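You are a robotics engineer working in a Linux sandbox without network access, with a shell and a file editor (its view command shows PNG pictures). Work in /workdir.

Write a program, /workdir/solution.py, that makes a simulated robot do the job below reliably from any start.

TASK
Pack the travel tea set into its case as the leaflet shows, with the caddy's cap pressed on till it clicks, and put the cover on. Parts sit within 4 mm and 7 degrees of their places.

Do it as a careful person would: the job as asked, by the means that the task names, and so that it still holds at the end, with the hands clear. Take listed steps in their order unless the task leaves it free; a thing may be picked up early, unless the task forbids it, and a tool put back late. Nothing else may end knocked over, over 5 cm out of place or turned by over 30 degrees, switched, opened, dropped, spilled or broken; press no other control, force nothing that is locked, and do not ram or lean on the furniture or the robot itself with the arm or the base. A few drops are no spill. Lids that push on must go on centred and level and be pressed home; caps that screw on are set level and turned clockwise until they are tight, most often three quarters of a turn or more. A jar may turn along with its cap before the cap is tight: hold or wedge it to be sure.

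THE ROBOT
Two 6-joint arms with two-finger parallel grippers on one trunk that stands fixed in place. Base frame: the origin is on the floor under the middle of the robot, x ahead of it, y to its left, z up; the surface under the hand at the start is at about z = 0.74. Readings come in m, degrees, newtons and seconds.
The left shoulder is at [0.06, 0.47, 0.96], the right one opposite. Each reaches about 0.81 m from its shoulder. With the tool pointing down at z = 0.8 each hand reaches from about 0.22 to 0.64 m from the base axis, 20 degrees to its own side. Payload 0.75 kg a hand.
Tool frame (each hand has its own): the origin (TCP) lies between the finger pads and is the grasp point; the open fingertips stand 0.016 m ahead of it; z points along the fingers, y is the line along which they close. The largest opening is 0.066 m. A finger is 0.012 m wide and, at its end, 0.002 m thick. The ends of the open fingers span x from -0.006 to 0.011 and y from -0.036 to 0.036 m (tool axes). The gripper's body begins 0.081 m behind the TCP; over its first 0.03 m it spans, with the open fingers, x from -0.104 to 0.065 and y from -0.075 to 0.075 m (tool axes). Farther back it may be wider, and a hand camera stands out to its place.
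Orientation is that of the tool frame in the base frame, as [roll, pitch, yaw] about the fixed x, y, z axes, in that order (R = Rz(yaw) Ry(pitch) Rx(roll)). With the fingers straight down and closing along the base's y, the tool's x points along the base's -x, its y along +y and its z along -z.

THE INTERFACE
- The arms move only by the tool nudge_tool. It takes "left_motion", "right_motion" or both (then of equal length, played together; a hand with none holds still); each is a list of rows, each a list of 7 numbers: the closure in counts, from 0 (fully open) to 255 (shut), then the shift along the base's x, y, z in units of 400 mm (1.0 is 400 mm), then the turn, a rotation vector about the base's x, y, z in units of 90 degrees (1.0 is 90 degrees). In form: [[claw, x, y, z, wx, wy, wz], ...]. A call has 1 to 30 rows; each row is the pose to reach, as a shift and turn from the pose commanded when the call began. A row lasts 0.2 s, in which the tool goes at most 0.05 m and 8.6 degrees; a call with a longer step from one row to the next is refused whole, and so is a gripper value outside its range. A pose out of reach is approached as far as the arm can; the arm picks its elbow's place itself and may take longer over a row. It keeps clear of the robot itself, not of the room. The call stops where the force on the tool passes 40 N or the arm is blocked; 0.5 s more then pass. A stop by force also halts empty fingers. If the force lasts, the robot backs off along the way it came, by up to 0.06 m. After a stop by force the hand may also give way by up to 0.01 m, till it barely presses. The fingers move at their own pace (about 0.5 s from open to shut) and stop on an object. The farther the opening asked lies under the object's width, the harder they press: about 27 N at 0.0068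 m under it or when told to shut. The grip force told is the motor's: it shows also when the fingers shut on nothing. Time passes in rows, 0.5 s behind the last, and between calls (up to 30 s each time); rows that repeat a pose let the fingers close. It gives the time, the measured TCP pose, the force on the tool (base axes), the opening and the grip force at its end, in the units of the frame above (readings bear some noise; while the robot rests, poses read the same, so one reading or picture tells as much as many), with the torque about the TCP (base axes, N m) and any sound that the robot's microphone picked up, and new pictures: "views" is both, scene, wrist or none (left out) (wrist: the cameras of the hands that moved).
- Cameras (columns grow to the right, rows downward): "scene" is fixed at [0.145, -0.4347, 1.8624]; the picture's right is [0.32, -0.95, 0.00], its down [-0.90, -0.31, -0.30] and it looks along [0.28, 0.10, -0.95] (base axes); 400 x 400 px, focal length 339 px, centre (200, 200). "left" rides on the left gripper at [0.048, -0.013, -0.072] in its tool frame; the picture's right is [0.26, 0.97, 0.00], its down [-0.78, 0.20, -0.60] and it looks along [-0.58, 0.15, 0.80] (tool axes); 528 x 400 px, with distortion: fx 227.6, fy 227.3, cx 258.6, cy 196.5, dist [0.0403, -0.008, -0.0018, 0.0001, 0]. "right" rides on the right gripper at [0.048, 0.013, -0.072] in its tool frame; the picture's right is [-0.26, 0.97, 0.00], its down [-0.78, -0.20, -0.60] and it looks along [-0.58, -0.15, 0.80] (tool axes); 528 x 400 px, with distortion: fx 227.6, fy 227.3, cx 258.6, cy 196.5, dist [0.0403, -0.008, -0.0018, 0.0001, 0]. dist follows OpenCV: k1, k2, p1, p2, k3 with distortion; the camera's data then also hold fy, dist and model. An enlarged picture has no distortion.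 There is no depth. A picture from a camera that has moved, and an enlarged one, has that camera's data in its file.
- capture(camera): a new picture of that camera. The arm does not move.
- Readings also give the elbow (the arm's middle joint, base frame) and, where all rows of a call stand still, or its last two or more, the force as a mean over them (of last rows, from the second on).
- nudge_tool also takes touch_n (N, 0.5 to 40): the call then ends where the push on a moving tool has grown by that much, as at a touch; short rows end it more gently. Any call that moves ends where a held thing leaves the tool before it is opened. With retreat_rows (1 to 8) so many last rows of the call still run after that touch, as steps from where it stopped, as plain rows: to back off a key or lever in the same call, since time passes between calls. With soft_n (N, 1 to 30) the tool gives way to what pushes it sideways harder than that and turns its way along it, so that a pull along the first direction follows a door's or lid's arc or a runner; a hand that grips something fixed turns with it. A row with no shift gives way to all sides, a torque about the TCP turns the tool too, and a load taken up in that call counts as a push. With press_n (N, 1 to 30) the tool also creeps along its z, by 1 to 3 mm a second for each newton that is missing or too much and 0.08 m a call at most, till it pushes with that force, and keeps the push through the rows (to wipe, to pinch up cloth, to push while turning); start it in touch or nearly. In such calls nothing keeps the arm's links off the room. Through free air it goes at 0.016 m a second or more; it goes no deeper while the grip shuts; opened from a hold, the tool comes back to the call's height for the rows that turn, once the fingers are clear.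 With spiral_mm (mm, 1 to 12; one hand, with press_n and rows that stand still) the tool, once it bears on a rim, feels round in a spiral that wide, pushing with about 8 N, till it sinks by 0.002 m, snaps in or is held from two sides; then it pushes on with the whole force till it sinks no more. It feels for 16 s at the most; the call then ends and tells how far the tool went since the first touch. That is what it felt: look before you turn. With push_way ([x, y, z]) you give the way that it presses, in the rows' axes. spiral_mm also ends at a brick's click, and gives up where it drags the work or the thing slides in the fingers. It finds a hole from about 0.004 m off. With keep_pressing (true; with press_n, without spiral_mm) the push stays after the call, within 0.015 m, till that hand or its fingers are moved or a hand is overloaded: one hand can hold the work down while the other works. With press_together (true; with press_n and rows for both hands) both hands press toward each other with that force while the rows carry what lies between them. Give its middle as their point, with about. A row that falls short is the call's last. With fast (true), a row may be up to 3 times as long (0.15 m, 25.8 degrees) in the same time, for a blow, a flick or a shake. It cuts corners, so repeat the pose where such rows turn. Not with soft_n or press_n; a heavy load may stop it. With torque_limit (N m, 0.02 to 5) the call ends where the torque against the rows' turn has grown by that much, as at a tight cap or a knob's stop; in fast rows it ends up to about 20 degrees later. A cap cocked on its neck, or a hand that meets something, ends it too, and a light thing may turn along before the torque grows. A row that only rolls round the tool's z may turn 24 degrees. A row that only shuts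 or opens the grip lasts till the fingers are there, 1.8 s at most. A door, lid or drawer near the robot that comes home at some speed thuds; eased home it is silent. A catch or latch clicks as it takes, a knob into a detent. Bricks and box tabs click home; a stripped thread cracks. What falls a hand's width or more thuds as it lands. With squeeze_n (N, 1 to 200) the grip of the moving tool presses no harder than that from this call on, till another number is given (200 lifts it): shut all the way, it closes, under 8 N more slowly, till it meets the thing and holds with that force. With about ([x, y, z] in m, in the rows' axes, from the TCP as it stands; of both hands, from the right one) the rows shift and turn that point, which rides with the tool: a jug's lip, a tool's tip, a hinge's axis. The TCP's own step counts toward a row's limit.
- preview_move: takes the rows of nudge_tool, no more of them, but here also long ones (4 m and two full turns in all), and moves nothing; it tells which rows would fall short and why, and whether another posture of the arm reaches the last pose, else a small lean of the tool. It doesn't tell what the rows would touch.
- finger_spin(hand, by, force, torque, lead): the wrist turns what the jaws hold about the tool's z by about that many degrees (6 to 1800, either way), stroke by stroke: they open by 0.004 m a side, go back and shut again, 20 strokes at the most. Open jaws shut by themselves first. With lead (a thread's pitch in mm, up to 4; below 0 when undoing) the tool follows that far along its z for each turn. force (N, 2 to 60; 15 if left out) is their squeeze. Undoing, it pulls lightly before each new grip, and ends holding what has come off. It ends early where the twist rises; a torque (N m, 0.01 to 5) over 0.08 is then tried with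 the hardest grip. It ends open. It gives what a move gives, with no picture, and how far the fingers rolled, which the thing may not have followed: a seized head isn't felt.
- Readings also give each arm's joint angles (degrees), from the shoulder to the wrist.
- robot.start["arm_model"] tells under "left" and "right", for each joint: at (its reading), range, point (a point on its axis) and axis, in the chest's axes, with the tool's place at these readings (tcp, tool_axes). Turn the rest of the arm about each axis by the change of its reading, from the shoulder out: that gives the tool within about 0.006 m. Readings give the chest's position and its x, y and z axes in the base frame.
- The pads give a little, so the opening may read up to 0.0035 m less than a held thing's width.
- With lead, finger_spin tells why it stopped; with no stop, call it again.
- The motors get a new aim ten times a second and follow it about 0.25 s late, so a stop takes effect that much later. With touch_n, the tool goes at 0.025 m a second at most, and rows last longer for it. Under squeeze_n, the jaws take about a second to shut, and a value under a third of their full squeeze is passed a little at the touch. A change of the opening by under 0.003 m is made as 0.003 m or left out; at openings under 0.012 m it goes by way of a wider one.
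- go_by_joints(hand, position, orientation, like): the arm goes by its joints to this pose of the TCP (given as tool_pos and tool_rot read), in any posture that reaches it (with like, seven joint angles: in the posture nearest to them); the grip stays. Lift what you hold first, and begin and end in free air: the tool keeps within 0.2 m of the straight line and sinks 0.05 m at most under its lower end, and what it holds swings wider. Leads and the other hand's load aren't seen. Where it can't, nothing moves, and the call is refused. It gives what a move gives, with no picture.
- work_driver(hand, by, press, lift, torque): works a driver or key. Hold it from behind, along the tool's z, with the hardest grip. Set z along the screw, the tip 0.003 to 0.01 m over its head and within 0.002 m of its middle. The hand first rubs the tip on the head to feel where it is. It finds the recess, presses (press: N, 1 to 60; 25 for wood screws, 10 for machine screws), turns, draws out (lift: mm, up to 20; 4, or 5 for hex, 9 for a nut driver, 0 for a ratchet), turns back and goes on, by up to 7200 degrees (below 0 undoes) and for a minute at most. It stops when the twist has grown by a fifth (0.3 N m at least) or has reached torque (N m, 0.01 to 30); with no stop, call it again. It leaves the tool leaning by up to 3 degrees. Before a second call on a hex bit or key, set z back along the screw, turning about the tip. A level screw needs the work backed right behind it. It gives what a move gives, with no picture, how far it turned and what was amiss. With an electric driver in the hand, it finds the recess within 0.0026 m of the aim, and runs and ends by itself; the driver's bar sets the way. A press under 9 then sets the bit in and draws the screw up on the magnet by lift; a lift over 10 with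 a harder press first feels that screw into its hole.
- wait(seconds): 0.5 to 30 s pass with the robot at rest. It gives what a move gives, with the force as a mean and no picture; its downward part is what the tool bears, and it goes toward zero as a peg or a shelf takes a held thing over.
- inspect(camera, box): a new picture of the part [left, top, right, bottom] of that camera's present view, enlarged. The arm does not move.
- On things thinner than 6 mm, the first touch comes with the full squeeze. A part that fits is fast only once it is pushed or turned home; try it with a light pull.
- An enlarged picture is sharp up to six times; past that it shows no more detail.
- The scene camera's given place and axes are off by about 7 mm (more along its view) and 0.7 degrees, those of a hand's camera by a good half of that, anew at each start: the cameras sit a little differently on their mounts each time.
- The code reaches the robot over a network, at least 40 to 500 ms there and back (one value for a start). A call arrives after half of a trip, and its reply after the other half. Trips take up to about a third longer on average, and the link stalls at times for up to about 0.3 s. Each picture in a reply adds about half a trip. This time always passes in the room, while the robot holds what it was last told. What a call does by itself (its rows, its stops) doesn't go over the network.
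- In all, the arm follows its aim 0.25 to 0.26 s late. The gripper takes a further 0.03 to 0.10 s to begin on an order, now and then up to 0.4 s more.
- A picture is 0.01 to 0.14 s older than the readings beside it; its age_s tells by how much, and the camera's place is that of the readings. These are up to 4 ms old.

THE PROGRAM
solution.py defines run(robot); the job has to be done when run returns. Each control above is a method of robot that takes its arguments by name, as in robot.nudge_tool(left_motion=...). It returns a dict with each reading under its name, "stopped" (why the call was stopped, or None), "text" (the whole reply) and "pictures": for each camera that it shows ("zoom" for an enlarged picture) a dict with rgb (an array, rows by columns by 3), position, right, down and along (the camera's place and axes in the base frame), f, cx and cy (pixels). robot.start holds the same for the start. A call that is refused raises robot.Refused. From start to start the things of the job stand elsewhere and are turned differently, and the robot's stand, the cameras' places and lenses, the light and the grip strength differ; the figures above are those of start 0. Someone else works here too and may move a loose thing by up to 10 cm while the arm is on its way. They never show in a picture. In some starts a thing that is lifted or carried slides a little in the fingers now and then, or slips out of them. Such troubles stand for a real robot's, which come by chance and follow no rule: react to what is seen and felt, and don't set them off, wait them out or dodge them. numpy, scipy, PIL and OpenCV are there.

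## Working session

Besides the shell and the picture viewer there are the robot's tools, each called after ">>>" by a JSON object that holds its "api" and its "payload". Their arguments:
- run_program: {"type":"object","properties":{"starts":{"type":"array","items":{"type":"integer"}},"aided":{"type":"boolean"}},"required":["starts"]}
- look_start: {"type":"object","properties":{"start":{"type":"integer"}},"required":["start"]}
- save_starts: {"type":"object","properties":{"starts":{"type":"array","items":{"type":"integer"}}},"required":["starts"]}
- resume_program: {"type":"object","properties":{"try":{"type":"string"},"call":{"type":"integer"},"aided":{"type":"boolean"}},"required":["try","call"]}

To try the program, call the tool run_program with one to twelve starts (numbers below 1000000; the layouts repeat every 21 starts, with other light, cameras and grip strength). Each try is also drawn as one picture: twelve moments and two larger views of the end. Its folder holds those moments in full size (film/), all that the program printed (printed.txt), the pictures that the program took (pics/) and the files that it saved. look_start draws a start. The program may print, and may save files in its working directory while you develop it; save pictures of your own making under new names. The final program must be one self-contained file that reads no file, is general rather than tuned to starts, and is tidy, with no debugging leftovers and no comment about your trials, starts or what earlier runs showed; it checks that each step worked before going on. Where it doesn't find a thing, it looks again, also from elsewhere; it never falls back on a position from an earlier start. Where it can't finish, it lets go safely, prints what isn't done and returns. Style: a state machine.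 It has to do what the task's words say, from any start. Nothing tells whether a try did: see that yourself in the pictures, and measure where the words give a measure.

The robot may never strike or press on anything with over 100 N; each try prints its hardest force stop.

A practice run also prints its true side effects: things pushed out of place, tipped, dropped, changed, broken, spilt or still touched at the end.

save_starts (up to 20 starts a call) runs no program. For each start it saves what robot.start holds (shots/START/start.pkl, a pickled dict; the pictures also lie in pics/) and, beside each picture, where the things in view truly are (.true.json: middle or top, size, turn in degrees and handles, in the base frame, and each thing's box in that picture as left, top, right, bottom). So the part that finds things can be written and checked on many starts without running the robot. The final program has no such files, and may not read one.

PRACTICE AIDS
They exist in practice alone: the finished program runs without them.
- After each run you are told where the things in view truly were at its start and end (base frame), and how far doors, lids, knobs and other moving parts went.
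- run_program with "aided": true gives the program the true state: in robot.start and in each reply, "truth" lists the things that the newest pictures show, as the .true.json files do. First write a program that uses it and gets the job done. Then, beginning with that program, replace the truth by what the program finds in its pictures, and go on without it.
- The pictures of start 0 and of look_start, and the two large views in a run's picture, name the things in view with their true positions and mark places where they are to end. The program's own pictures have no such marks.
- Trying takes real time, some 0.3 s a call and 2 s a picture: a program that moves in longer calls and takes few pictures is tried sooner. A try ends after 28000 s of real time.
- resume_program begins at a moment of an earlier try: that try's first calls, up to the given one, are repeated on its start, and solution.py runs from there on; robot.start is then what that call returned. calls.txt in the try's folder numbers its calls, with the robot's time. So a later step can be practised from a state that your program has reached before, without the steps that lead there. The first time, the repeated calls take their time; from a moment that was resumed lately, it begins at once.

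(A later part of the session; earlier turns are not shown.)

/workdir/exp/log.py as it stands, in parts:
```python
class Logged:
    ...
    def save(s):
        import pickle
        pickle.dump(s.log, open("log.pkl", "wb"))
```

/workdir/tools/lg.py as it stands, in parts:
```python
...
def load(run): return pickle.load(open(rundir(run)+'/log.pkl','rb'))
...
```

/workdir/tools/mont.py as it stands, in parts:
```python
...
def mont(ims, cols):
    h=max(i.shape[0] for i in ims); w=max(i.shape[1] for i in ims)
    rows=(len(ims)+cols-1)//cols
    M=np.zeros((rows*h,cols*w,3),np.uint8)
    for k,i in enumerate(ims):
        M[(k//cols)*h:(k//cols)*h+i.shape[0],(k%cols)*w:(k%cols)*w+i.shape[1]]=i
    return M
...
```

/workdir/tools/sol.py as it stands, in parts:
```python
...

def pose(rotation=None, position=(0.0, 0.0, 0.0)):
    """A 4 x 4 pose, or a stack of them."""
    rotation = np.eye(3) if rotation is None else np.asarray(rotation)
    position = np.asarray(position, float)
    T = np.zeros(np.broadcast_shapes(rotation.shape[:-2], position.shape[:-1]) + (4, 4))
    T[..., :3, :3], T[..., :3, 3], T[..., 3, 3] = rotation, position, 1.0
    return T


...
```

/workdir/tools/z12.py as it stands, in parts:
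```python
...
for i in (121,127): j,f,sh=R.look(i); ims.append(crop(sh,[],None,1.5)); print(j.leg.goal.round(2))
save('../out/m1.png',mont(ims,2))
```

View /workdir/out/m1.png

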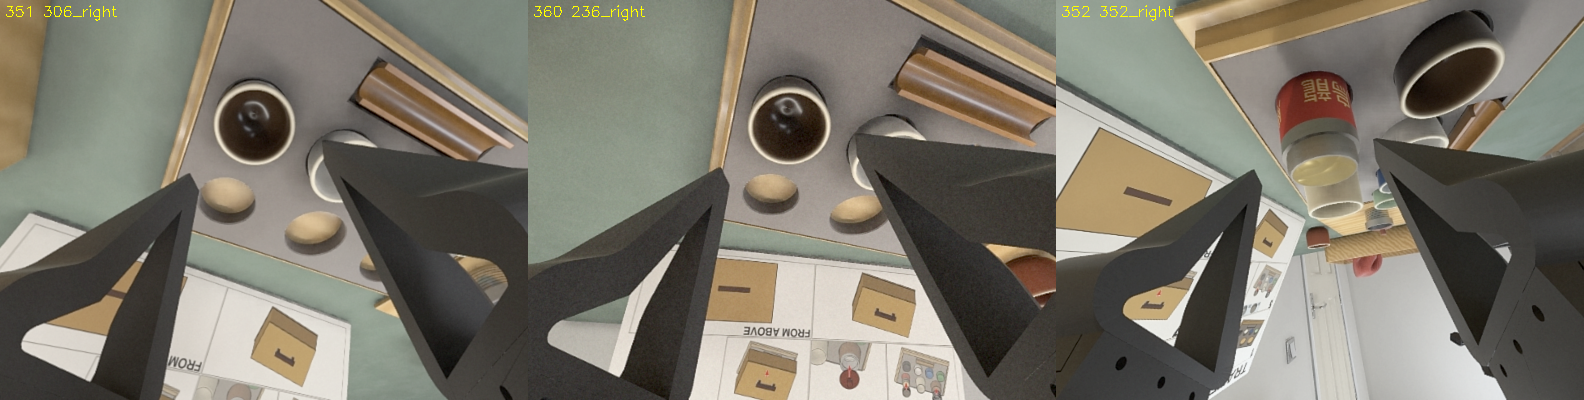

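>>> {"api": "run_program", "payload": {"starts": [356,357,358,359,361,362,363,364,365,366,367,368]}}

```text
start 356: the program ran to its end; ended at 1297 s after 654 calls; force stops 0; side effects: none; picture: runs/039_start356/film.png
truly, at the start (base frame, m): fitted tea case middle [0.499, -0.145, 0.753], turned -91.0 degrees; clay brewing pot middle [0.576, 0.074, 0.771], turned -100.0 degrees; sharing pitcher middle [0.591, 0.279, 0.778], turned -20.0 degrees; sealed travel caddy middle [0.677, 0.197, 0.771], turned -111.0 degrees; tasting cup middle [0.42, 0.078, 0.765], turned -90.0 degrees; tasting cup middle [0.42, 0.262, 0.765], turned -90.0 degrees; tasting cup middle [0.298, 0.015, 0.761], turned -68.0 degrees; tasting cup middle [0.42, 0.17, 0.765], turned -90.0 degrees; steel infuser middle [0.579, 0.191, 0.766], turned -144.0 degrees; clay pot lid middle [0.5, 0.262, 0.761], turned -90.0 degrees; bamboo tea scoop middle [0.317, 0.202, 0.755], turned 38.0 degrees; bamboo case cover middle [0.483, -0.548, 0.8], turned -139.0 degrees; travel caddy cap middle [0.5, 0.17, 0.756], turned -90.0 degrees; tea ware board middle [0.46, 0.17, 0.744], turned -90.0 degrees
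truly, at the end (base frame, m): fitted tea case middle [0.499, -0.145, 0.753], turned -91.0 degrees; clay brewing pot middle [0.549, -0.058, 0.773], turned -126.0 degrees; sharing pitcher middle [0.547, -0.149, 0.78], turned -37.0 degrees; sealed travel caddy middle [0.544, -0.237, 0.781], turned -177.0 degrees; tasting cup middle [0.475, -0.111, 0.767], turned -140.0 degrees; tasting cup middle [0.474, -0.178, 0.767], turned -122.0 degrees; tasting cup middle [0.474, -0.246, 0.767], turned -127.0 degrees; steel infuser middle [0.549, -0.056, 0.788], turned 132.0 degrees; clay pot lid middle [0.549, -0.055, 0.813], turned -156.0 degrees; bamboo tea scoop middle [0.428, -0.143, 0.768], turned -91.0 degrees; bamboo case cover middle [0.5, -0.144, 0.81], turned -91.0 degrees; travel caddy cap middle [0.544, -0.237, 0.81], turned 161.0 degrees; checked towel middle [0.394, 0.5, 0.762], its own corners [[0.302, 0.599, 0.771], [0.302, 0.393, 0.774], [0.489, 0.406, 0.746], [0.5, 0.617, 0.746]], 36% lying open; bamboo washing basket middle [0.5, 0.5, 0.777], turned -90.0 degrees; red t-shirt middle [0.599, 0.507, 0.783], its own corners (two of the hem, then the upper outer ends) [[0.518, 0.519, 0.747], [0.607, 0.534, 0.746], [0.618, 0.407, 0.746], [0.545, 0.583, 0.747]], the middle of its top edge [0.687, 0.447, 0.747], 16% lying open
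The pitcher has slid in the fingers.
The cover has slid in the fingers.
The set is packed and covered.

start 357: the program ran to its end; ended at 1088 s after 492 calls; force stops 0; side effects: none; picture: runs/039_start357/film.png
truly, at the start (base frame, m): fitted tea case middle [0.482, -0.362, 0.753], turned -105.0 degrees; clay brewing pot middle [0.676, 0.064, 0.763], turned 24.0 degrees; sharing pitcher middle [0.581, 0.1, 0.778], turned -126.0 degrees; sealed travel caddy middle [0.598, -0.131, 0.779], turned 46.0 degrees; tasting cup middle [0.433, -0.103, 0.765], turned 92.0 degrees; tasting cup middle [0.42, 0.062, 0.765], turned -90.0 degrees; tasting cup middle [0.313, -0.139, 0.765], turned -67.0 degrees; tasting cup middle [0.42, -0.03, 0.765], turned -90.0 degrees; steel infuser middle [0.5, -0.122, 0.766], turned -90.0 degrees; clay pot lid middle [0.5, 0.062, 0.761], turned -90.0 degrees; bamboo tea scoop middle [0.323, 0.012, 0.755], turned -25.0 degrees; bamboo case cover middle [0.473, -0.697, 0.8], turned 178.0 degrees; travel caddy cap middle [0.497, -0.012, 0.756], turned -4.0 degrees; tea ware board middle [0.46, -0.03, 0.744], turned -90.0 degrees; checked towel middle [0.394, 0.3, 0.762], its own corners [[0.302, 0.399, 0.771], [0.302, 0.193, 0.774], [0.489, 0.206, 0.746], [0.5, 0.417, 0.746]], 36% lying open; bamboo washing basket middle [0.5, 0.3, 0.777], turned -90.0 degrees
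truly, at the end (base frame, m): fitted tea case middle [0.482, -0.362, 0.753], turned -105.0 degrees; clay brewing pot middle [0.55, -0.288, 0.773], turned 17.0 degrees; sharing pitcher middle [0.526, -0.379, 0.78], turned 160.0 degrees; sealed travel caddy middle [0.504, -0.463, 0.781], turned -4.0 degrees; tasting cup middle [0.483, -0.258, 0.767], turned 81.0 degrees; tasting cup middle [0.467, -0.322, 0.767], turned -101.0 degrees; tasting cup middle [0.451, -0.389, 0.767], turned -112.0 degrees; tasting cup middle [0.433, -0.455, 0.767], turned -114.0 degrees; steel infuser middle [0.525, -0.146, 0.773], turned -121.0 degrees; clay pot lid middle [0.5, 0.062, 0.761], turned -90.0 degrees; bamboo tea scoop middle [0.411, -0.343, 0.768], turned 75.0 degrees; bamboo case cover middle [0.473, -0.697, 0.8], turned 178.0 degrees; travel caddy cap middle [0.504, -0.463, 0.81], turned -67.0 degrees
Held up: stopped in row 6 (right hand): the held thing left the tool; the commanded pose is now the measured one
The infuser has slipped out of the fingers.
Not done: infuser, lid, cover

start 358: the program ran to its end; ended at 1163 s after 585 calls; force stops 0; side effects: none; picture: runs/039_start358/film.png
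truly, at the start (base frame, m): fitted tea case middle [0.495, -0.158, 0.753], turned -91.0 degrees; clay brewing pot middle [0.678, 0.139, 0.763], turned 75.0 degrees; sharing pitcher middle [0.58, 0.262, 0.778], turned -90.0 degrees; sealed travel caddy middle [0.675, 0.254, 0.771], turned 175.0 degrees; tasting cup middle [0.348, 0.188, 0.765], turned 116.0 degrees; tasting cup middle [0.42, 0.262, 0.765], turned -90.0 degrees; tasting cup middle [0.343, 0.006, 0.76], turned -150.0 degrees; tasting cup middle [0.499, 0.198, 0.765], turned -89.0 degrees; steel infuser middle [0.5, 0.078, 0.766], turned -90.0 degrees; clay pot lid middle [0.5, 0.262, 0.761], turned -90.0 degrees; bamboo tea scoop middle [0.314, 0.113, 0.755], turned 13.0 degrees; bamboo case cover middle [0.44, -0.528, 0.8], turned -120.0 degrees; travel caddy cap middle [0.564, 0.177, 0.756], turned 79.0 degrees; tea ware board middle [0.46, 0.17, 0.744], turned -90.0 degrees; checked towel middle [0.394, 0.5, 0.762], its own corners [[0.302, 0.599, 0.771], [0.302, 0.393, 0.774], [0.489, 0.406, 0.746], [0.5, 0.617, 0.746]], 36% lying open; bamboo washing basket middle [0.5, 0.5, 0.777], turned -90.0 degrees
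truly, at the end (base frame, m): fitted tea case middle [0.494, -0.158, 0.753], turned -91.0 degrees; clay brewing pot middle [0.543, -0.07, 0.773], turned 37.0 degrees; sharing pitcher middle [0.542, -0.162, 0.78], turned -139.0 degrees; sealed travel caddy middle [0.54, -0.25, 0.781], turned 118.0 degrees; tasting cup middle [0.473, -0.056, 0.767], turned 157.0 degrees; tasting cup middle [0.471, -0.122, 0.767], turned -144.0 degrees; tasting cup middle [0.47, -0.191, 0.767], turned 84.0 degrees; tasting cup middle [0.469, -0.258, 0.767], turned -160.0 degrees; steel infuser middle [0.542, -0.07, 0.788], turned -108.0 degrees; clay pot lid middle [0.541, -0.069, 0.813], turned -152.0 degrees; bamboo tea scoop middle [0.421, -0.156, 0.768], turned 89.0 degrees; bamboo case cover middle [0.494, -0.158, 0.81], turned -91.0 degrees; travel caddy cap middle [0.54, -0.25, 0.81], turned -33.0 degrees; checked towel middle [0.394, 0.5, 0.762], its own corners [[0.302, 0.599, 0.771], [0.302, 0.393, 0.774], [0.489, 0.406, 0.746], [0.5, 0.617, 0.746]], 36% lying open; bamboo washing basket middle [0.5, 0.5, 0.777], turned -90.0 degrees
The set is packed and covered.

start 359: the program ran to its end; ended at 901 s after 477 calls; force stops 0; side effects: none; picture: runs/039_start359/film.png
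truly, at the start (base frame, m): fitted tea case middle [0.48, -0.354, 0.753], turned -86.0 degrees; clay brewing pot middle [0.58, -0.03, 0.771], turned -90.0 degrees; sharing pitcher middle [0.652, -0.014, 0.77], turned -96.0 degrees; sealed travel caddy middle [0.58, -0.122, 0.779], turned -90.0 degrees; tasting cup middle [0.292, -0.198, 0.757], turned -115.0 degrees; tasting cup middle [0.404, 0.052, 0.765], turned 140.0 degrees; tasting cup middle [0.34, -0.122, 0.765], turned -90.0 degrees; tasting cup middle [0.42, -0.03, 0.765], turned -90.0 degrees; steel infuser middle [0.585, 0.069, 0.766], turned -144.0 degrees; clay pot lid middle [0.5, 0.062, 0.761], turned -90.0 degrees; bamboo tea scoop middle [0.34, 0.02, 0.755], turned -90.0 degrees; bamboo case cover middle [0.451, -0.704, 0.8], turned -54.0 degrees; travel caddy cap middle [0.5, -0.03, 0.756], turned -90.0 degrees; checked towel middle [0.394, 0.3, 0.762], its own corners [[0.302, 0.399, 0.771], [0.302, 0.193, 0.774], [0.489, 0.206, 0.746], [0.5, 0.417, 0.746]], 36% lying open; bamboo washing basket middle [0.5, 0.3, 0.777], turned -90.0 degrees; red t-shirt middle [0.599, 0.307, 0.783], its own corners (two of the hem, then the upper outer ends) [[0.518, 0.319, 0.747], [0.607, 0.334, 0.746], [0.618, 0.207, 0.746], [0.545, 0.383, 0.747]], the middle of its top edge [0.687, 0.247, 0.747], 16% lying open
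truly, at the end (base frame, m): fitted tea case middle [0.48, -0.354, 0.753], turned -86.0 degrees; clay brewing pot middle [0.522, -0.263, 0.773], turned -128.0 degrees; sharing pitcher middle [0.529, -0.357, 0.78], turned 154.0 degrees; sealed travel caddy middle [0.534, -0.442, 0.781], turned -136.0 degrees; tasting cup middle [0.451, -0.254, 0.767], turned -142.0 degrees; tasting cup middle [0.455, -0.322, 0.767], turned 134.0 degrees; tasting cup middle [0.46, -0.389, 0.767], turned -136.0 degrees; steel infuser middle [0.522, -0.263, 0.788], turned 164.0 degrees; clay pot lid middle [0.522, -0.263, 0.813], turned -99.0 degrees; bamboo case cover middle [0.481, -0.355, 0.81], turned 94.0 degrees; travel caddy cap middle [0.534, -0.442, 0.81], turned -132.0 degrees
The pot has slid in the fingers.
Held up: out of reach
The pot has slid in the fingers.
Held up: stopped in row 9 (right hand): the held thing left the tool; the commanded pose is now the measured one
The infuser has slipped out of the fingers.
The set is packed and covered.

start 361: the program ran to its end; ended at 1209 s after 647 calls; force stops 0; side effects: none; picture: runs/039_start361/film.png
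truly, at the start (base frame, m): fitted tea case middle [0.508, -0.169, 0.753], turned -88.0 degrees; clay brewing pot middle [0.595, 0.181, 0.771], turned 164.0 degrees; sharing pitcher middle [0.58, 0.262, 0.778], turned -90.0 degrees; sealed travel caddy middle [0.676, 0.256, 0.771], turned -121.0 degrees; tasting cup middle [0.413, 0.091, 0.765], turned 30.0 degrees; tasting cup middle [0.42, 0.262, 0.765], turned -90.0 degrees; tasting cup middle [0.304, 0.042, 0.765], turned -174.0 degrees; tasting cup middle [0.42, 0.17, 0.765], turned -90.0 degrees; steel infuser middle [0.583, 0.083, 0.766], turned -166.0 degrees; clay pot lid middle [0.5, 0.262, 0.761], turned -90.0 degrees; bamboo tea scoop middle [0.347, 0.194, 0.755], turned -97.0 degrees; bamboo case cover middle [0.451, -0.509, 0.8], turned 42.0 degrees; travel caddy cap middle [0.5, 0.17, 0.756], turned -90.0 degrees; tea ware board middle [0.46, 0.17, 0.744], turned -90.0 degrees; checked towel middle [0.394, 0.5, 0.762], its own corners [[0.302, 0.599, 0.771], [0.302, 0.393, 0.774], [0.489, 0.406, 0.746], [0.5, 0.617, 0.746]], 36% lying open; bamboo washing basket middle [0.5, 0.5, 0.777], turned -90.0 degrees
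truly, at the end (base frame, m): fitted tea case middle [0.508, -0.169, 0.753], turned -88.0 degrees; clay brewing pot middle [0.552, -0.079, 0.773], turned 156.0 degrees; sharing pitcher middle [0.557, -0.173, 0.78], turned -142.0 degrees; sealed travel caddy middle [0.559, -0.259, 0.781], turned 172.0 degrees; tasting cup middle [0.48, -0.068, 0.767], turned 9.0 degrees; tasting cup middle [0.482, -0.137, 0.767], turned -134.0 degrees; tasting cup middle [0.484, -0.205, 0.767], turned 154.0 degrees; tasting cup middle [0.488, -0.273, 0.767], turned -125.0 degrees; steel infuser middle [0.55, -0.079, 0.788], turned 128.0 degrees; clay pot lid middle [0.551, -0.079, 0.813], turned -159.0 degrees; bamboo tea scoop middle [0.437, -0.173, 0.768], turned -88.0 degrees; bamboo case cover middle [0.509, -0.17, 0.81], turned 92.0 degrees; travel caddy cap middle [0.559, -0.259, 0.81], turned -174.0 degrees; checked towel middle [0.394, 0.5, 0.762], its own corners [[0.302, 0.599, 0.771], [0.302, 0.393, 0.774], [0.489, 0.406, 0.746], [0.5, 0.617, 0.746]], 36% lying open; bamboo washing basket middle [0.5, 0.5, 0.777], turned -90.0 degrees
The caddy has slid in the fingers.
The set is packed and covered.

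start 362: the program ran to its end; ended at 1270 s after 583 calls; force stops 0; side effects: none; picture: runs/039_start362/film.png
truly, at the start (base frame, m): fitted tea case middle [0.465, -0.171, 0.753], turned 0.0 degrees; clay brewing pot middle [0.669, 0.265, 0.763], turned -90.0 degrees; sharing pitcher middle [0.666, 0.175, 0.77], turned -61.0 degrees; sealed travel caddy middle [0.58, 0.078, 0.779], turned -90.0 degrees; tasting cup middle [0.42, 0.078, 0.765], turned -90.0 degrees; tasting cup middle [0.42, 0.262, 0.765], turned -90.0 degrees; tasting cup middle [0.275, 0.101, 0.76], turned 110.0 degrees; tasting cup middle [0.463, 0.167, 0.765], turned 8.0 degrees; steel infuser middle [0.5, 0.078, 0.766], turned -90.0 degrees; clay pot lid middle [0.5, 0.262, 0.761], turned -90.0 degrees; bamboo tea scoop middle [0.36, 0.175, 0.755], turned 146.0 degrees; bamboo case cover middle [0.437, -0.543, 0.8], turned -52.0 degrees; travel caddy cap middle [0.569, 0.141, 0.756], turned -93.0 degrees; tea ware board middle [0.46, 0.17, 0.744], turned -90.0 degrees; checked towel middle [0.394, 0.5, 0.762], its own corners [[0.302, 0.599, 0.771], [0.302, 0.393, 0.774], [0.489, 0.406, 0.746], [0.5, 0.617, 0.746]], 36% lying open; bamboo washing basket middle [0.5, 0.5, 0.777], turned -90.0 degrees
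truly, at the end (base frame, m): fitted tea case middle [0.465, -0.171, 0.753], turned 0.0 degrees; clay brewing pot middle [0.378, -0.124, 0.773], turned -145.0 degrees; sharing pitcher middle [0.471, -0.126, 0.78], turned -69.0 degrees; sealed travel caddy middle [0.558, -0.124, 0.781], turned -124.0 degrees; tasting cup middle [0.362, -0.195, 0.767], turned -127.0 degrees; tasting cup middle [0.431, -0.194, 0.767], turned -136.0 degrees; tasting cup middle [0.499, -0.195, 0.767], turned 67.0 degrees; steel infuser middle [0.378, -0.124, 0.788], turned -98.0 degrees; clay pot lid middle [0.378, -0.125, 0.813], turned -157.0 degrees; bamboo tea scoop middle [0.465, -0.243, 0.768], turned 180.0 degrees; bamboo case cover middle [0.464, -0.171, 0.81], turned 0.0 degrees; travel caddy cap middle [0.558, -0.124, 0.81], turned -126.0 degrees; checked towel middle [0.394, 0.5, 0.762], its own corners [[0.302, 0.599, 0.771], [0.302, 0.393, 0.774], [0.489, 0.406, 0.746], [0.5, 0.617, 0.746]], 36% lying open; bamboo washing basket middle [0.5, 0.5, 0.777], turned -90.0 degrees; red t-shirt middle [0.599, 0.507, 0.783], its own corners (two of the hem, then the upper outer ends) [[0.518, 0.519, 0.747], [0.607, 0.534, 0.746], [0.618, 0.407, 0.746], [0.545, 0.583, 0.747]], the middle of its top edge [0.687, 0.447, 0.747], 16% lying open
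The black cup has slid in the fingers.
The white cup has slid in the fingers.
The set is packed and covered.

start 363: the program ran to its end; ended at 1078 s after 590 calls; force stops 0; side effects: none; picture: runs/039_start363/film.png
truly, at the start (base frame, m): fitted tea case middle [0.505, -0.137, 0.753], turned -93.0 degrees; clay brewing pot middle [0.674, 0.12, 0.763], turned -159.0 degrees; sharing pitcher middle [0.61, 0.303, 0.778], turned -147.0 degrees; sealed travel caddy middle [0.673, 0.217, 0.771], turned -109.0 degrees; tasting cup middle [0.442, 0.071, 0.765], turned 151.0 degrees; tasting cup middle [0.42, 0.262, 0.765], turned -90.0 degrees; tasting cup middle [0.349, 0.126, 0.765], turned -79.0 degrees; tasting cup middle [0.42, 0.17, 0.765], turned -90.0 degrees; steel infuser middle [0.536, 0.069, 0.766], turned -122.0 degrees; clay pot lid middle [0.5, 0.262, 0.761], turned -90.0 degrees; bamboo tea scoop middle [0.309, 0.243, 0.755], turned 54.0 degrees; bamboo case cover middle [0.443, -0.489, 0.8], turned -16.0 degrees; travel caddy cap middle [0.488, 0.183, 0.756], turned -67.0 degrees; tea ware board middle [0.46, 0.17, 0.744], turned -90.0 degrees; checked towel middle [0.394, 0.5, 0.762], its own corners [[0.302, 0.599, 0.771], [0.302, 0.393, 0.774], [0.489, 0.406, 0.746], [0.5, 0.617, 0.746]], 36% lying open; bamboo washing basket middle [0.5, 0.5, 0.777], turned -90.0 degrees
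truly, at the end (base frame, m): fitted tea case middle [0.505, -0.137, 0.753], turned -93.0 degrees; clay brewing pot middle [0.557, -0.051, 0.773], turned 161.0 degrees; sealed travel caddy middle [0.547, -0.232, 0.781], turned -171.0 degrees; tasting cup middle [0.487, -0.033, 0.767], turned 148.0 degrees; tasting cup middle [0.48, -0.169, 0.767], turned -126.0 degrees; tasting cup middle [0.477, -0.237, 0.767], turned -139.0 degrees; steel infuser middle [0.556, -0.051, 0.788], turned -155.0 degrees; clay pot lid middle [0.556, -0.051, 0.813], turned -151.0 degrees; bamboo tea scoop middle [0.436, -0.133, 0.768], turned 87.0 degrees; bamboo case cover middle [0.505, -0.137, 0.81], turned 87.0 degrees; travel caddy cap middle [0.547, -0.232, 0.81], turned -161.0 degrees; checked towel middle [0.394, 0.5, 0.762], its own corners [[0.302, 0.599, 0.771], [0.302, 0.393, 0.774], [0.489, 0.406, 0.746], [0.5, 0.617, 0.746]], 36% lying open; bamboo washing basket middle [0.5, 0.5, 0.777], turned -90.0 degrees
The cover has slid in the fingers.
The set is packed and covered.

start 364: the program ran to its end; ended at 1293 s after 616 calls; force stops 0; side effects: none; picture: runs/039_start364/film.png
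truly, at the start (base frame, m): fitted tea case middle [0.475, -0.103, 0.753], turned 171.0 degrees; clay brewing pot middle [0.58, 0.27, 0.771], turned -90.0 degrees; sharing pitcher middle [0.679, 0.386, 0.77], turned -147.0 degrees; sealed travel caddy middle [0.58, 0.178, 0.779], turned -90.0 degrees; tasting cup middle [0.42, 0.362, 0.765], turned -90.0 degrees; tasting cup middle [0.582, 0.11, 0.757], turned -107.0 degrees; tasting cup middle [0.392, 0.294, 0.765], turned 103.0 degrees; steel infuser middle [0.671, 0.292, 0.758], turned -163.0 degrees; clay pot lid middle [0.494, 0.337, 0.761], turned 145.0 degrees; bamboo tea scoop middle [0.34, 0.32, 0.755], turned -90.0 degrees; bamboo case cover middle [0.475, -0.451, 0.8], turned -117.0 degrees; travel caddy cap middle [0.508, 0.227, 0.756], turned -98.0 degrees; tea ware board middle [0.46, 0.27, 0.744], turned -90.0 degrees; checked towel middle [0.394, 0.6, 0.762], its own corners [[0.302, 0.699, 0.771], [0.302, 0.493, 0.774], [0.489, 0.506, 0.746], [0.5, 0.717, 0.746]], 36% lying open; bamboo washing basket middle [0.5, 0.6, 0.777], turned -90.0 degrees
truly, at the end (base frame, m): fitted tea case middle [0.475, -0.103, 0.753], turned 171.0 degrees; clay brewing pot middle [0.556, -0.163, 0.773], turned -146.0 degrees; sharing pitcher middle [0.464, -0.148, 0.78], turned 85.0 degrees; tasting cup middle [0.58, -0.095, 0.767], turned -32.0 degrees; tasting cup middle [0.513, -0.085, 0.767], turned -163.0 degrees; tasting cup middle [0.445, -0.075, 0.767], turned -86.0 degrees; tasting cup middle [0.378, -0.065, 0.767], turned 95.0 degrees; steel infuser middle [0.555, -0.163, 0.788], turned 129.0 degrees; clay pot lid middle [0.554, -0.163, 0.813], turned 74.0 degrees; bamboo tea scoop middle [0.487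, -0.031, 0.768], turned 171.0 degrees; bamboo case cover middle [0.475, -0.103, 0.81], turned 171.0 degrees; checked towel middle [0.394, 0.6, 0.762], its own corners [[0.302, 0.699, 0.771], [0.302, 0.493, 0.774], [0.489, 0.506, 0.746], [0.5, 0.717, 0.746]], 36% lying open; bamboo washing basket middle [0.5, 0.6, 0.777], turned -90.0 degrees; red t-shirt middle [0.599, 0.607, 0.783], its own corners (two of the hem, then the upper outer ends) [[0.518, 0.619, 0.747], [0.607, 0.634, 0.746], [0.618, 0.507, 0.746], [0.545, 0.683, 0.747]], the middle of its top edge [0.687, 0.547, 0.747], 16% lying open
The set is packed and covered.

start 365: the program ran to its end; ended at 1327 s after 678 calls; force stops 0; side effects: none; picture: runs/039_start365/film.png
truly, at the start (base frame, m): fitted tea case middle [0.504, -0.164, 0.753], turned -90.0 degrees; clay brewing pot middle [0.58, 0.17, 0.771], turned -90.0 degrees; sharing pitcher middle [0.676, 0.252, 0.77], turned 112.0 degrees; sealed travel caddy middle [0.664, 0.147, 0.771], turned -158.0 degrees; tasting cup middle [0.472, 0.076, 0.765], turned -153.0 degrees; tasting cup middle [0.42, 0.262, 0.765], turned -90.0 degrees; tasting cup middle [0.316, 0.102, 0.765], turned -65.0 degrees; tasting cup middle [0.4, 0.193, 0.765], turned -91.0 degrees; steel infuser middle [0.55, 0.078, 0.766], turned -20.0 degrees; clay pot lid middle [0.533, 0.266, 0.761], turned -39.0 degrees; bamboo tea scoop middle [0.34, 0.22, 0.755], turned -90.0 degrees; bamboo case cover middle [0.537, -0.52, 0.8], turned -160.0 degrees; travel caddy cap middle [0.464, 0.157, 0.756], turned 94.0 degrees; tea ware board middle [0.46, 0.17, 0.744], turned -90.0 degrees; checked towel middle [0.394, 0.5, 0.762], its own corners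 [[0.302, 0.599, 0.771], [0.302, 0.393, 0.774], [0.489, 0.406, 0.746], [0.5, 0.617, 0.746]], 36% lying open; bamboo washing basket middle [0.5, 0.5, 0.777], turned -90.0 degrees
truly, at the end (base frame, m): fitted tea case middle [0.504, -0.164, 0.753], turned -90.0 degrees; clay brewing pot middle [0.553, -0.074, 0.773], turned -130.0 degrees; sharing pitcher middle [0.553, -0.169, 0.78], turned 48.0 degrees; sealed travel caddy middle [0.55, -0.256, 0.781], turned 141.0 degrees; tasting cup middle [0.481, -0.062, 0.767], turned -155.0 degrees; tasting cup middle [0.48, -0.13, 0.767], turned -128.0 degrees; tasting cup middle [0.481, -0.198, 0.767], turned -92.0 degrees; tasting cup middle [0.481, -0.265, 0.767], turned -127.0 degrees; steel infuser middle [0.552, -0.075, 0.788], turned -45.0 degrees; clay pot lid middle [0.552, -0.074, 0.813], turned -94.0 degrees; bamboo tea scoop middle [0.432, -0.164, 0.768], turned -90.0 degrees; bamboo case cover middle [0.504, -0.163, 0.81], turned -90.0 degrees; travel caddy cap middle [0.55, -0.256, 0.81], turned 20.0 degrees; checked towel middle [0.394, 0.5, 0.762], its own corners [[0.302, 0.599, 0.771], [0.302, 0.393, 0.774], [0.489, 0.406, 0.746], [0.5, 0.617, 0.746]], 36% lying open; bamboo washing basket middle [0.5, 0.5, 0.777], turned -90.0 degrees
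The set is packed and covered.

start 366: the program ran to its end; ended at 1426 s after 658 calls; force stops 0; side effects: none; picture: runs/039_start366/film.png
truly, at the start (base frame, m): fitted tea case middle [0.474, -0.21, 0.753], turned 76.0 degrees; clay brewing pot middle [0.58, 0.17, 0.771], turned -90.0 degrees; sharing pitcher middle [0.678, 0.205, 0.77], turned -24.0 degrees; sealed travel caddy middle [0.601, 0.093, 0.779], turned -128.0 degrees; tasting cup middle [0.42, 0.078, 0.765], turned -90.0 degrees; tasting cup middle [0.392, 0.244, 0.765], turned -59.0 degrees; tasting cup middle [0.348, 0.117, 0.765], turned -92.0 degrees; tasting cup middle [0.573, 0.261, 0.765], turned 8.0 degrees; steel infuser middle [0.499, 0.1, 0.766], turned -15.0 degrees; clay pot lid middle [0.5, 0.262, 0.761], turned -90.0 degrees; bamboo tea scoop middle [0.31, 0.233, 0.755], turned 111.0 degrees; bamboo case cover middle [0.482, -0.553, 0.8], turned 17.0 degrees; travel caddy cap middle [0.5, 0.17, 0.756], turned -90.0 degrees; tea ware board middle [0.46, 0.17, 0.744], turned -90.0 degrees; checked towel middle [0.394, 0.5, 0.762], its own corners [[0.302, 0.599, 0.771], [0.302, 0.393, 0.774], [0.489, 0.406, 0.746], [0.5, 0.617, 0.746]], 36% lying open; bamboo washing basket middle [0.5, 0.5, 0.777], turned -90.0 degrees
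truly, at the end (base frame, m): fitted tea case middle [0.475, -0.21, 0.753], turned 76.0 degrees; clay brewing pot middle [0.408, -0.282, 0.773], turned -177.0 degrees; sharing pitcher middle [0.431, -0.192, 0.78], turned -51.0 degrees; sealed travel caddy middle [0.452, -0.108, 0.781], turned -118.0 degrees; tasting cup middle [0.473, -0.314, 0.767], turned -150.0 degrees; tasting cup middle [0.488, -0.248, 0.767], turned -113.0 degrees; tasting cup middle [0.506, -0.182, 0.767], turned -124.0 degrees; steel infuser middle [0.406, -0.282, 0.788], turned -22.0 degrees; clay pot lid middle [0.406, -0.281, 0.813], turned -163.0 degrees; bamboo tea scoop middle [0.544, -0.227, 0.768], turned 75.0 degrees; bamboo case cover middle [0.474, -0.209, 0.81], turned 76.0 degrees; travel caddy cap middle [0.452, -0.108, 0.81], turned -166.0 degrees; checked towel middle [0.394, 0.5, 0.762], its own corners [[0.302, 0.599, 0.771], [0.302, 0.393, 0.774], [0.489, 0.406, 0.746], [0.5, 0.617, 0.746]], 36% lying open; bamboo washing basket middle [0.5, 0.5, 0.777], turned -90.0 degrees
The pot has slid in the fingers.
The lid has slid in the fingers.
The set is packed and covered.

start 367: the program ran to its end; ended at 1113 s after 558 calls; force stops 0; side effects: none; picture: runs/039_start367/film.png
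truly, at the start (base frame, m): fitted tea case middle [0.514, -0.263, 0.753], turned -84.0 degrees; clay brewing pot middle [0.576, 0.065, 0.771], turned -90.0 degrees; sharing pitcher middle [0.637, 0.148, 0.774], turned -148.0 degrees; sealed travel caddy middle [0.523, -0.017, 0.779], turned -176.0 degrees; tasting cup middle [0.416, 0.011, 0.765], turned 163.0 degrees; tasting cup middle [0.417, 0.158, 0.765], turned -90.0 degrees; tasting cup middle [0.315, -0.072, 0.765], turned -145.0 degrees; tasting cup middle [0.39, 0.088, 0.765], turned -83.0 degrees; steel infuser middle [0.664, 0.066, 0.758], turned -171.0 degrees; clay pot lid middle [0.497, 0.158, 0.761], turned -90.0 degrees; bamboo tea scoop middle [0.337, 0.117, 0.755], turned -90.0 degrees; bamboo case cover middle [0.48, -0.651, 0.8], turned 170.0 degrees; travel caddy cap middle [0.496, 0.066, 0.756], turned -90.0 degrees; tea ware board middle [0.456, 0.066, 0.744], turned -90.0 degrees; travel tea set leaflet middle [0.805, -0.266, 0.873], turned -92.0 degrees
truly, at the end (base frame, m): fitted tea case middle [0.514, -0.263, 0.753], turned -84.0 degrees; clay brewing pot middle [0.552, -0.169, 0.773], turned -145.0 degrees; sharing pitcher middle [0.562, -0.263, 0.78], turned -165.0 degrees; sealed travel caddy middle [0.572, -0.349, 0.781], turned 152.0 degrees; tasting cup middle [0.48, -0.165, 0.767], turned 133.0 degrees; tasting cup middle [0.487, -0.232, 0.767], turned -115.0 degrees; tasting cup middle [0.495, -0.299, 0.767], turned 167.0 degrees; tasting cup middle [0.502, -0.368, 0.767], turned -112.0 degrees; steel infuser middle [0.553, -0.17, 0.788], turned -132.0 degrees; clay pot lid middle [0.552, -0.17, 0.813], turned -154.0 degrees; bamboo tea scoop middle [0.445, -0.271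, 0.768], turned 96.0 degrees; bamboo case cover middle [0.514, -0.264, 0.81], turned -84.0 degrees; travel caddy cap middle [0.572, -0.349, 0.81], turned -146.0 degrees
The set is packed and covered.

start 368: the program ran to its end; ended at 1407 s after 658 calls; force stops 0; side effects: none; picture: runs/039_start368/film.png
truly, at the start (base frame, m): fitted tea case middle [0.524, -0.156, 0.753], turned -88.0 degrees; clay brewing pot middle [0.675, 0.198, 0.763], turned -104.0 degrees; sharing pitcher middle [0.638, 0.277, 0.774], turned -85.0 degrees; sealed travel caddy middle [0.58, 0.078, 0.779], turned -90.0 degrees; tasting cup middle [0.411, 0.087, 0.765], turned -85.0 degrees; tasting cup middle [0.42, 0.262, 0.765], turned -90.0 degrees; tasting cup middle [0.307, 0.012, 0.76], turned -14.0 degrees; tasting cup middle [0.42, 0.17, 0.765], turned -90.0 degrees; steel infuser middle [0.49, 0.071, 0.766], turned 167.0 degrees; clay pot lid middle [0.5, 0.262, 0.761], turned -90.0 degrees; bamboo tea scoop middle [0.303, 0.237, 0.755], turned -46.0 degrees; bamboo case cover middle [0.483, -0.489, 0.8], turned -98.0 degrees; travel caddy cap middle [0.5, 0.17, 0.756], turned -90.0 degrees; tea ware board middle [0.46, 0.17, 0.744], turned -90.0 degrees; checked towel middle [0.394, 0.5, 0.762], its own corners [[0.302, 0.599, 0.771], [0.302, 0.393, 0.774], [0.489, 0.406, 0.746], [0.5, 0.617, 0.746]], 36% lying open; bamboo washing basket middle [0.5, 0.5, 0.777], turned -90.0 degrees
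truly, at the end (base frame, m): fitted tea case middle [0.524, -0.156, 0.753], turned -88.0 degrees; clay brewing pot middle [0.567, -0.065, 0.773], turned -138.0 degrees; sharing pitcher middle [0.572, -0.159, 0.78], turned -153.0 degrees; sealed travel caddy middle [0.575, -0.247, 0.781], turned -151.0 degrees; tasting cup middle [0.496, -0.055, 0.767], turned -94.0 degrees; tasting cup middle [0.5, -0.124, 0.767], turned -139.0 degrees; tasting cup middle [0.5, -0.192, 0.767], turned -87.0 degrees; tasting cup middle [0.504, -0.259, 0.767], turned -144.0 degrees; steel infuser middle [0.511, 0.073, 0.773], turned -115.0 degrees; clay pot lid middle [0.5, 0.262, 0.761], turned -90.0 degrees; bamboo tea scoop middle [0.454, -0.16, 0.768], turned -88.0 degrees; bamboo case cover middle [0.483, -0.489, 0.8], turned -98.0 degrees; travel caddy cap middle [0.575, -0.247, 0.81], turned -167.0 degrees; checked towel middle [0.394, 0.5, 0.762], its own corners [[0.302, 0.599, 0.771], [0.302, 0.393, 0.774], [0.489, 0.406, 0.746], [0.5, 0.617, 0.746]], 36% lying open; bamboo washing basket middle [0.5, 0.5, 0.777], turned -90.0 degrees; red t-shirt middle [0.599, 0.507, 0.783], its own corners (two of the hem, then the upper outer ends) [[0.518, 0.519, 0.747], [0.607, 0.534, 0.746], [0.618, 0.407, 0.746], [0.545, 0.583, 0.747]], the middle of its top edge [0.687, 0.447, 0.747], 16% lying open
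The pot has slid in the fingers.
Held up: stopped in row 10 (right hand): the held thing left the tool; the commanded pose is now the measured one
The infuser has slipped out of the fingers.
Not done: infuser, lid, cover
```

```bash
cd /workdir; for s in 357 368; do echo == $s; grep -n "left the" runs/039_start$s/calls.txt | cut -c1-200; tail -3 runs/039_start$s/calls.txt | cut -c1-200; ls runs/039_start$s/pics/*.png | wc -l; done; head -3 runs/039_start357/calls.txt | cut -c1-300; cat runs/039_start357/calls.txt | awk '{print $1,$2,$3,$4,$5,$6}' | tail -130 | tr '\n' ';' | cut -c1-4000
```

```text
== 357
490 1049.2 s capture
491 1083.6 s nudge_tool
492 1088.0 s nudge_tool
155
== 368
656 1368.5 s capture
657 1403.0 s nudge_tool
658 1407.2 s nudge_tool
202
1 4.9 s nudge_tool
2 9.0 s nudge_tool
3 9.2 s capture
363 688.1 s capture  ;364 689.8 s nudge_tool  ;365 691.2 s nudge_tool  ;366 692.5 s nudge_tool  ;367 694.3 s nudge_tool  ;368 695.8 s nudge_tool  ;369 696.0 s capture  ;370 697.7 s nudge_tool  ;371 699.0 s nudge_tool  ;372 700.4 s nudge_tool  ;373 701.7 s nudge_tool  ;374 703.0 s nudge_tool  ;375 704.4 s nudge_tool  ;376 706.9 s nudge_tool  ;377 707.1 s capture  ;378 709.1 s nudge_tool  ;379 712.5 s nudge_tool  ;380 712.7 s capture  ;381 713.2 s capture  ;382 716.2 s nudge_tool  ;383 717.6 s nudge_tool  ;384 717.8 s capture  ;385 720.1 s nudge_tool  ;386 720.3 s capture  ;387 722.5 s nudge_tool  ;388 724.2 s nudge_tool  ;389 725.6 s nudge_tool  ;390 726.9 s nudge_tool  ;391 728.2 s nudge_tool  ;392 730.8 s nudge_tool  ;393 732.0 s nudge_tool  ;394 733.5 s nudge_tool  ;395 736.5 s nudge_tool  ;396 739.8 s nudge_tool  ;397 740.0 s capture  ;398 743.8 s nudge_tool  ;399 744.1 s capture  ;400 747.8 s nudge_tool  ;401 748.0 s capture  ;402 781.3 s nudge_tool  ;403 784.2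 s nudge_tool  ;404 785.6 s nudge_tool  ;405 785.8 s capture  ;406 800.3 s nudge_tool  ;407 801.6 s nudge_tool  ;408 801.8 s capture  ;409 823.0 s nudge_tool  ;410 823.3 s capture  ;411 823.9 s capture  ;412 828.2 s nudge_tool  ;413 831.9 s nudge_tool  ;414 835.6 s nudge_tool  ;415 837.4 s nudge_tool  ;416 837.6 s capture  ;417 843.3 s nudge_tool  ;418 847.5 s nudge_tool  ;419 851.6 s nudge_tool  ;420 851.9 s capture  ;421 852.4 s capture  ;422 855.5 s nudge_tool  ;423 856.9 s nudge_tool  ;424 857.1 s capture  ;425 861.4 s nudge_tool  ;426 861.6 s capture  ;427 862.2 s capture  ;428 865.3 s nudge_tool  ;429 866.7 s nudge_tool  ;430 866.9 s capture  ;431 870.4 s nudge_tool  ;432 870.6 s capture  ;433 874.3 s nudge_tool  ;434 874.5 s capture  ;435 878.4 s nudge_tool  ;436 878.6 s capture  ;437 910.1 s nudge_tool  ;438 914.5 s nudge_tool  ;439 914.7 s capture  ;440 915.2 s capture  ;441 919.7 s nudge_tool  ;442 923.6 s nudge_tool  ;443 925.0 s nudge_tool  ;444 925.2 s capture  ;445 930.2 s nudge_tool  ;446 933.1 s nudge_tool  ;447 933.4 s capture  ;448 937.1 s nudge_tool  ;449 937.3 s capture  ;450 941.1 s nudge_tool  ;451 941.3 s capture  ;452 969.8 s nudge_tool  ;453 973.7 s nudge_tool  ;454 977.3 s nudge_tool  ;455 980.6 s nudge_tool  ;456 980.8 s capture  ;457 984.1 s nudge_tool  ;458 984.4 s capture  ;459 987.0 s nudge_tool  ;460 987.3 s capture  ;461 991.2 s nudge_tool  ;462 991.5 s capture  ;463 995.1 s nudge_tool  ;464 995.4 s capture  ;465 997.9 s nudge_tool  ;466 998.1 s capture  ;467 1001.3 s nudge_tool  ;468 1001.5 s capture  ;469 1004.2 s nudge_tool  ;470 1004.5 s capture  ;471 1008.6 s nudge_tool  ;472 1008.8 s capture  ;473 1013.3 s nudge_tool  ;474 1017.7 s nudge_tool  ;475 1021.2 s nudge_tool  ;476 1021.4 s capture  ;477 1025.2 s nudge_tool  ;478 1025.4 s capture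  ;479 1029.9 s nudge_tool  ;480 1030.2 s capture  ;481 1033.8 s nudge_tool  ;482 1034.0 s capture  ;483 1037.3 s nudge_tool  ;484 1037.5 s capture  ;485 1040.8 s nudge_tool  ;486 1041.0 s capture  ;487 1043.9 s nudge_tool  ;488 1044.1 s capture  ;489 1048.9 s nudge_tool  ;490 1049.2 s capture  ;491 1083.6 s nudge_tool  ;492 1088.0 s nudge_tool  ;
```

```bash
cd /workdir && sed -n 128,232p src/b_shapes.py
```

```text
    "wicker": (1.05, 0.2, -0.33, 0.22, 0.045, 0.07), "cloth": (0.7, 0.25, -0.1, 0.36, 0.27, 0.2),
    "handle": (0.6, 0.2, -0.1, 0.29, 0.06, 0.055), "rim": (1.46, 0.02, -0.085, 0.15, 0.035, 0.035),
    "green": (1.04, -0.06, -0.24, 0.12, 0.04, 0.04), "green inside": (0.92, -0.15, -0.15, 0.16, 0.025, 0.025),
    "blue": (0.42, -0.06, 0.21, 0.17, 0.08, 0.08), "blue inside": (0.9, -0.05, 0.025, 0.15, 0.015, 0.02),
    "white": (1.08, 0.04, -0.09, 0.14, 0.055, 0.05), "white inside": (0.95, 0.0, -0.018, 0.16, 0.015, 0.02),
    "black": (0.0, 0.19, -0.3, 0.22, 0.04, 0.06), "black inside": (-0.35, 0.2, -0.18, 0.25, 0.075, 0.09),
    "clay": (0.2, 0.56, -0.29, 0.12, 0.04, 0.04), "clay inside": (-0.4, 0.51, -0.17, 0.22, 0.1, 0.075),
    "cream": (1.19, 0.085, -0.21, 0.12, 0.025, 0.03), "cream inside": (0.68, 0.05, -0.175, 0.24, 0.022, 0.045),
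    "foil": (1.25, 0.1, -0.4, 0.29, 0.055, 0.13), "label": (0.1, 0.85, -0.28, 0.2, 0.13, 0.075),
    "tin": (1.45, 0.0, -0.025, 0.24, 0.03, 0.032), "tin side": (0.58, 0.16, -0.3, 0.15, 0.1, 0.1),
    "steel": (1.5, -0.025, 0.025, 0.32, 0.03, 0.035), "steel inside": (0.92, -0.03, 0.055, 0.25, 0.016, 0.02),
    "mesh": (0.72, 0.08, -0.2, 0.16, 0.1, 0.09), "lid": (0.87, 0.335, -0.09, 0.12, 0.04, 0.04),
    "scoop": (0.56, 0.28, -0.33, 0.18, 0.05, 0.11), "mesh lit": (1.0, -0.03, 0.0, 0.42, 0.07, 0.09),
    "dull foil": (0.72, 0.125, -0.48, 0.2, 0.04, 0.07), "glare": (1.85, -0.04, 0.0, 0.16, 0.04, 0.06),
    "bare clay": (0.75, 0.4, -0.25, 0.3, 0.07, 0.06), "steel lit": (1.2, -0.03, 0.03, 0.55, 0.045, 0.055),
    "dull tin": (1.1, 0.01, -0.03, 0.27, 0.022, 0.025), "dark tin": (0.05, 0.03, -0.06, 0.22, 0.025, 0.035),
    "table in tin": (0.42, -0.07, -0.09, 0.16, 0.025, 0.028),
}.items()}
# A side that is turned upward catches more light.
LIT = np.float32([0.25, 0, 0, 0.15, 0.01, 0.01])
PAINTS = {name + " lit": values + LIT for name, values in PAINTS.items()} | PAINTS
GROUND, MIRRORED = ("table", "wood", "foam"), ("table in tin", "tin side")


def vessel(profile, rim, thick, inside, outside, sole=None):
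    """An open pot with a round lip, which is centred level with its profile's last point."""
    top, wide = profile[-1][1], max(r for r, _ in profile)
    return Shape([Convex(profile)], [circle(rim + 0.2, top + 0.4, 56, ridge=1.6)], [(0, 64, 3.0, top - 3.0)],
                 [band(0.6 * rim, top, 0, 1, inside, count=8), band(rim, top + 0.4, 0, 1, "rim"),
                  band(wide - 1, np.tile([0.35, 0.55, 0.75], 10) * top, 1, -0.2, outside, count=30),
                  band(wide + 8, 0, 1, 0.3, *GROUND)], fine=[circle(rim, top, 56, ridge=thick)], sole=sole)


def cup(inside, outside):
    return vessel([(14, 0), (18.45, 4.5), (20.75, 9), (22, 15), (23.6, 33)], 21.85, 1.05, inside, outside)


def scoop():
    """A trough with open ends. Its sections are (y, z) points of one half."""
    def trough(section, *sides):
        return Convex([(x, side * y, z) for x in (-53, 53) for side in sides for y, z in section])

    hull = [(0, 0), (4, 0.6), (8, 2.7), (10.4, 7), (10.9, 11), (10.9, 14.3)]
    bed = [(0, 0), (4, 0.6), (8, 2.7), (6.5, 5.5), (0, 2.7)]
    wall = [(8, 2.7), (10.9, 9), (10.9, 14.3), (8.05, 14.3), (6.5, 5.5)]
    end = [((0, 2.7), (3.3, 3.1)), ((3.3, 3.1), (6.5, 5.5)), ((6.5, 5.5), (8.05, 11)), ((8.05, 14.3), (10.9, 14.3))]
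    edges = [line((-52, y, 14.3), (52, y, 14.3), 4) for y in (-10.9, -8.05, 8.05, 10.9)]
    edges += [line((x, side * a[0], a[1]), (x, side * b[0], b[1]), 1.2)
              for x in (-53, 53) for side in (-1, 1) for a, b in end]
    patches = [spots(itertools.product(range(-30, 31, 12), (-5, 5), [8]), "scoop"),
               spots(itertools.product((-47, 47), (-5, 0, 5), [6]), "scoop"),
               frame(62, 21, 4, *GROUND, step=14, out=0.5)]
    return Shape([trough(hull, -1, 1)], edges, [(0, 90, -1, 13.8)], patches,
                 walls=[trough(part, side) for side in (-1, 1) for part in (bed, wall)])


def leaflet():
    """A folded card that stands like a tent, with its face toward -x."""
    def face(places):
        return spots([(-96.5 + 0.364 * z, y, z) for y, z in places], "paper", normal=(-0.94, 0, 0.34))

    beside = [(-108, y, 0) for y in range(-200, 201, 25)] + [(x, y, 0) for x in (-90, -70) for y in (-230, 230)]
    patches = [face(itertools.product(range(-195, 196, 30), (8, 50))),
               face(itertools.product((-200, 200), range(20, 200, 30))), spots(beside, "table")]
    tent = Convex([(x, y, z) for y in (-210, 210) for x, z in ((-96.5, 0), (96.5, 0), (0, 265))])
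    return Shape([tent], patches=patches)


PARTS = {
    "scoop": scoop(),
    "green cup": cup("green inside", "green"),
    "blue cup": cup("blue inside", "blue"),
    "white cup": cup("white inside", "white"),
    "black cup": cup("black inside", "black"),
    "pot": vessel([(21, 0), (27.7, 6), (29.55, 11), (30, 17), (29.75, 30), (28.45, 44.9)],
                  26.95, 1.05, "clay inside", "clay", "bare clay"),
    "pitcher": vessel([(19, 0), (24.6, 6), (26.45, 11), (27.05, 17), (26.35, 35), (24.95, 59.1)],
                      23.8, 1.2, "cream inside", "cream"),
    "caddy": Shape(
        [Convex([(21.55, 0), (22.55, 1), (22.55, 50), (21.55, 51)]), Convex([(20.1, 51), (20.1, 61.5), (18.8, 62.4)])],
        [circle(18.8, 62.4), circle(22.55, 43.5), circle(22.55, 7.5)], [(0, 56, -1, 49), (1, 40, 54, 62)],
        [band(12, 63, 0, 1, "foil", "dull foil", "glare"), band(22.5, 36, 1, 0, "label"), band(22.5, 14, 1, 0, "label"),
         band(31, 0, 1, 0.3, *GROUND)], sole="steel lit"),
    "cap": Shape(
        [Convex([(22.7, -0.3), (22.7, 14.35), (21.25, 16)])], [circle(21.25, 16, 56)], [(0, 56, -1, 13.8)],
        [band(18, 16, 0, 1, "tin"), band(8, 16, 0, 1, "tin", count=6), band(23, 7, 1, 0, *MIRRORED),
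         band(31, 0, 1, 0.6, *GROUND)],
        fine=[circle(21.25, 16, 56), circle(22.7, 14.35, 56), circle(22.7, -0.3, 44), circle(20.4, -0.3, 44)]),
    "infuser": Shape(
        [Convex([(26.9, 25.3), (26.9, 36.6)]), Convex([(21, 0), (23.1, 2), (23.1, 25.3)])],
        [circle(26.9, 36.6, 56), circle(23.5, 36.6, 56)], [(0, 56, 24, 35.5), (1, 48, -1, 24)],
        [band(14, 37, 0, 1, "steel inside", count=8), band(25, 37, 0, 1, "steel"), band(23, 14, 1, -0.4, "mesh"),
         band(34, 0, 1, 0.3, *GROUND)], sole="steel lit"),
    "lid": Shape(
        [Convex([(27.3, 7), (27.1, 9.2), (18, 12), (7, 14)]), Convex([(7.9, 13), (6.9, 25), (6.7, 26.8)]),
         Convex([(21, 0), (21, 7)])],
        [circle(27.1, 9.2, 60)], [(0, 72, 0, 30)],
        [band(23, 10, 0, 1, "lid"), band(12, 13, 0, 1, "lid", count=8), band(36, 2, 1, 0.8, *GROUND)],
        fine=[circle(27.1, 9.2, 60), circle(6.7, 26.8, 20)]),
}
CUPS, TALL = ("green cup", "blue cup", "white cup", "black cup"), ("pot", "pitcher", "caddy")

# The case as the leaflet shows it: heights of its foam and its floor, and x, y and radius of each pocket.
FOAM, FLOOR = 25.0, 10.0
POCKETS = {"green cup": (-102, -23.8, 23.3), "blue cup": (-34, -23.8, 23.3), "white cup": (34, -23.8, 23.3),
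```

```bash
cd /workdir/tools && cat > z21.py <<'E'
# z21.py RUN start x y z first: crops round a point in all pictures from a call on
import sys,glob,os,json; from dev import *
run,s=sys.argv[1:3]; P=np.array(list(map(float,sys.argv[3:6]))); first=int(sys.argv[6]); ims=[]
fs=sorted(glob.glob(f'/workdir/runs/{run}_start{s}/pics/*t.png'),key=lambda f:int(os.path.basename(f).split('_')[0]))
for f in fs:
    if int(os.path.basename(f).split('_')[0])<first: continue
    j=json.load(open(f[:-4]+'.json')); c=np.array([j['right'],j['down'],j['along']])@(P-j['position']); uv=c[:2]/c[2]*j['f']+[j['cx'],j['cy']]
    if 0<c[2]<.32 and 10<uv[0]<518 and 10<uv[1]<390:
        r=int(0.075/c[2]*j['f']); im=cv2.getRectSubPix(cv2.imread(f)[...,::-1].copy(),(2*r,2*r),tuple(map(float,uv)))
        im=np.uint8(255*(cv2.resize(im,(260,260),interpolation=cv2.INTER_CUBIC)/255.)**.75); cv2.putText(im,os.path.basename(f)[:-4],(4,16),0,.5,(255,255,0),1); ims.append(im)
print(len(ims),os.path.basename(fs[-1])); save('../out/m1.png',mont(ims[:18],6))
E
python z21.py 039 357 0.525 -0.146 0.773 420
```

```text
20 541_right.png
```

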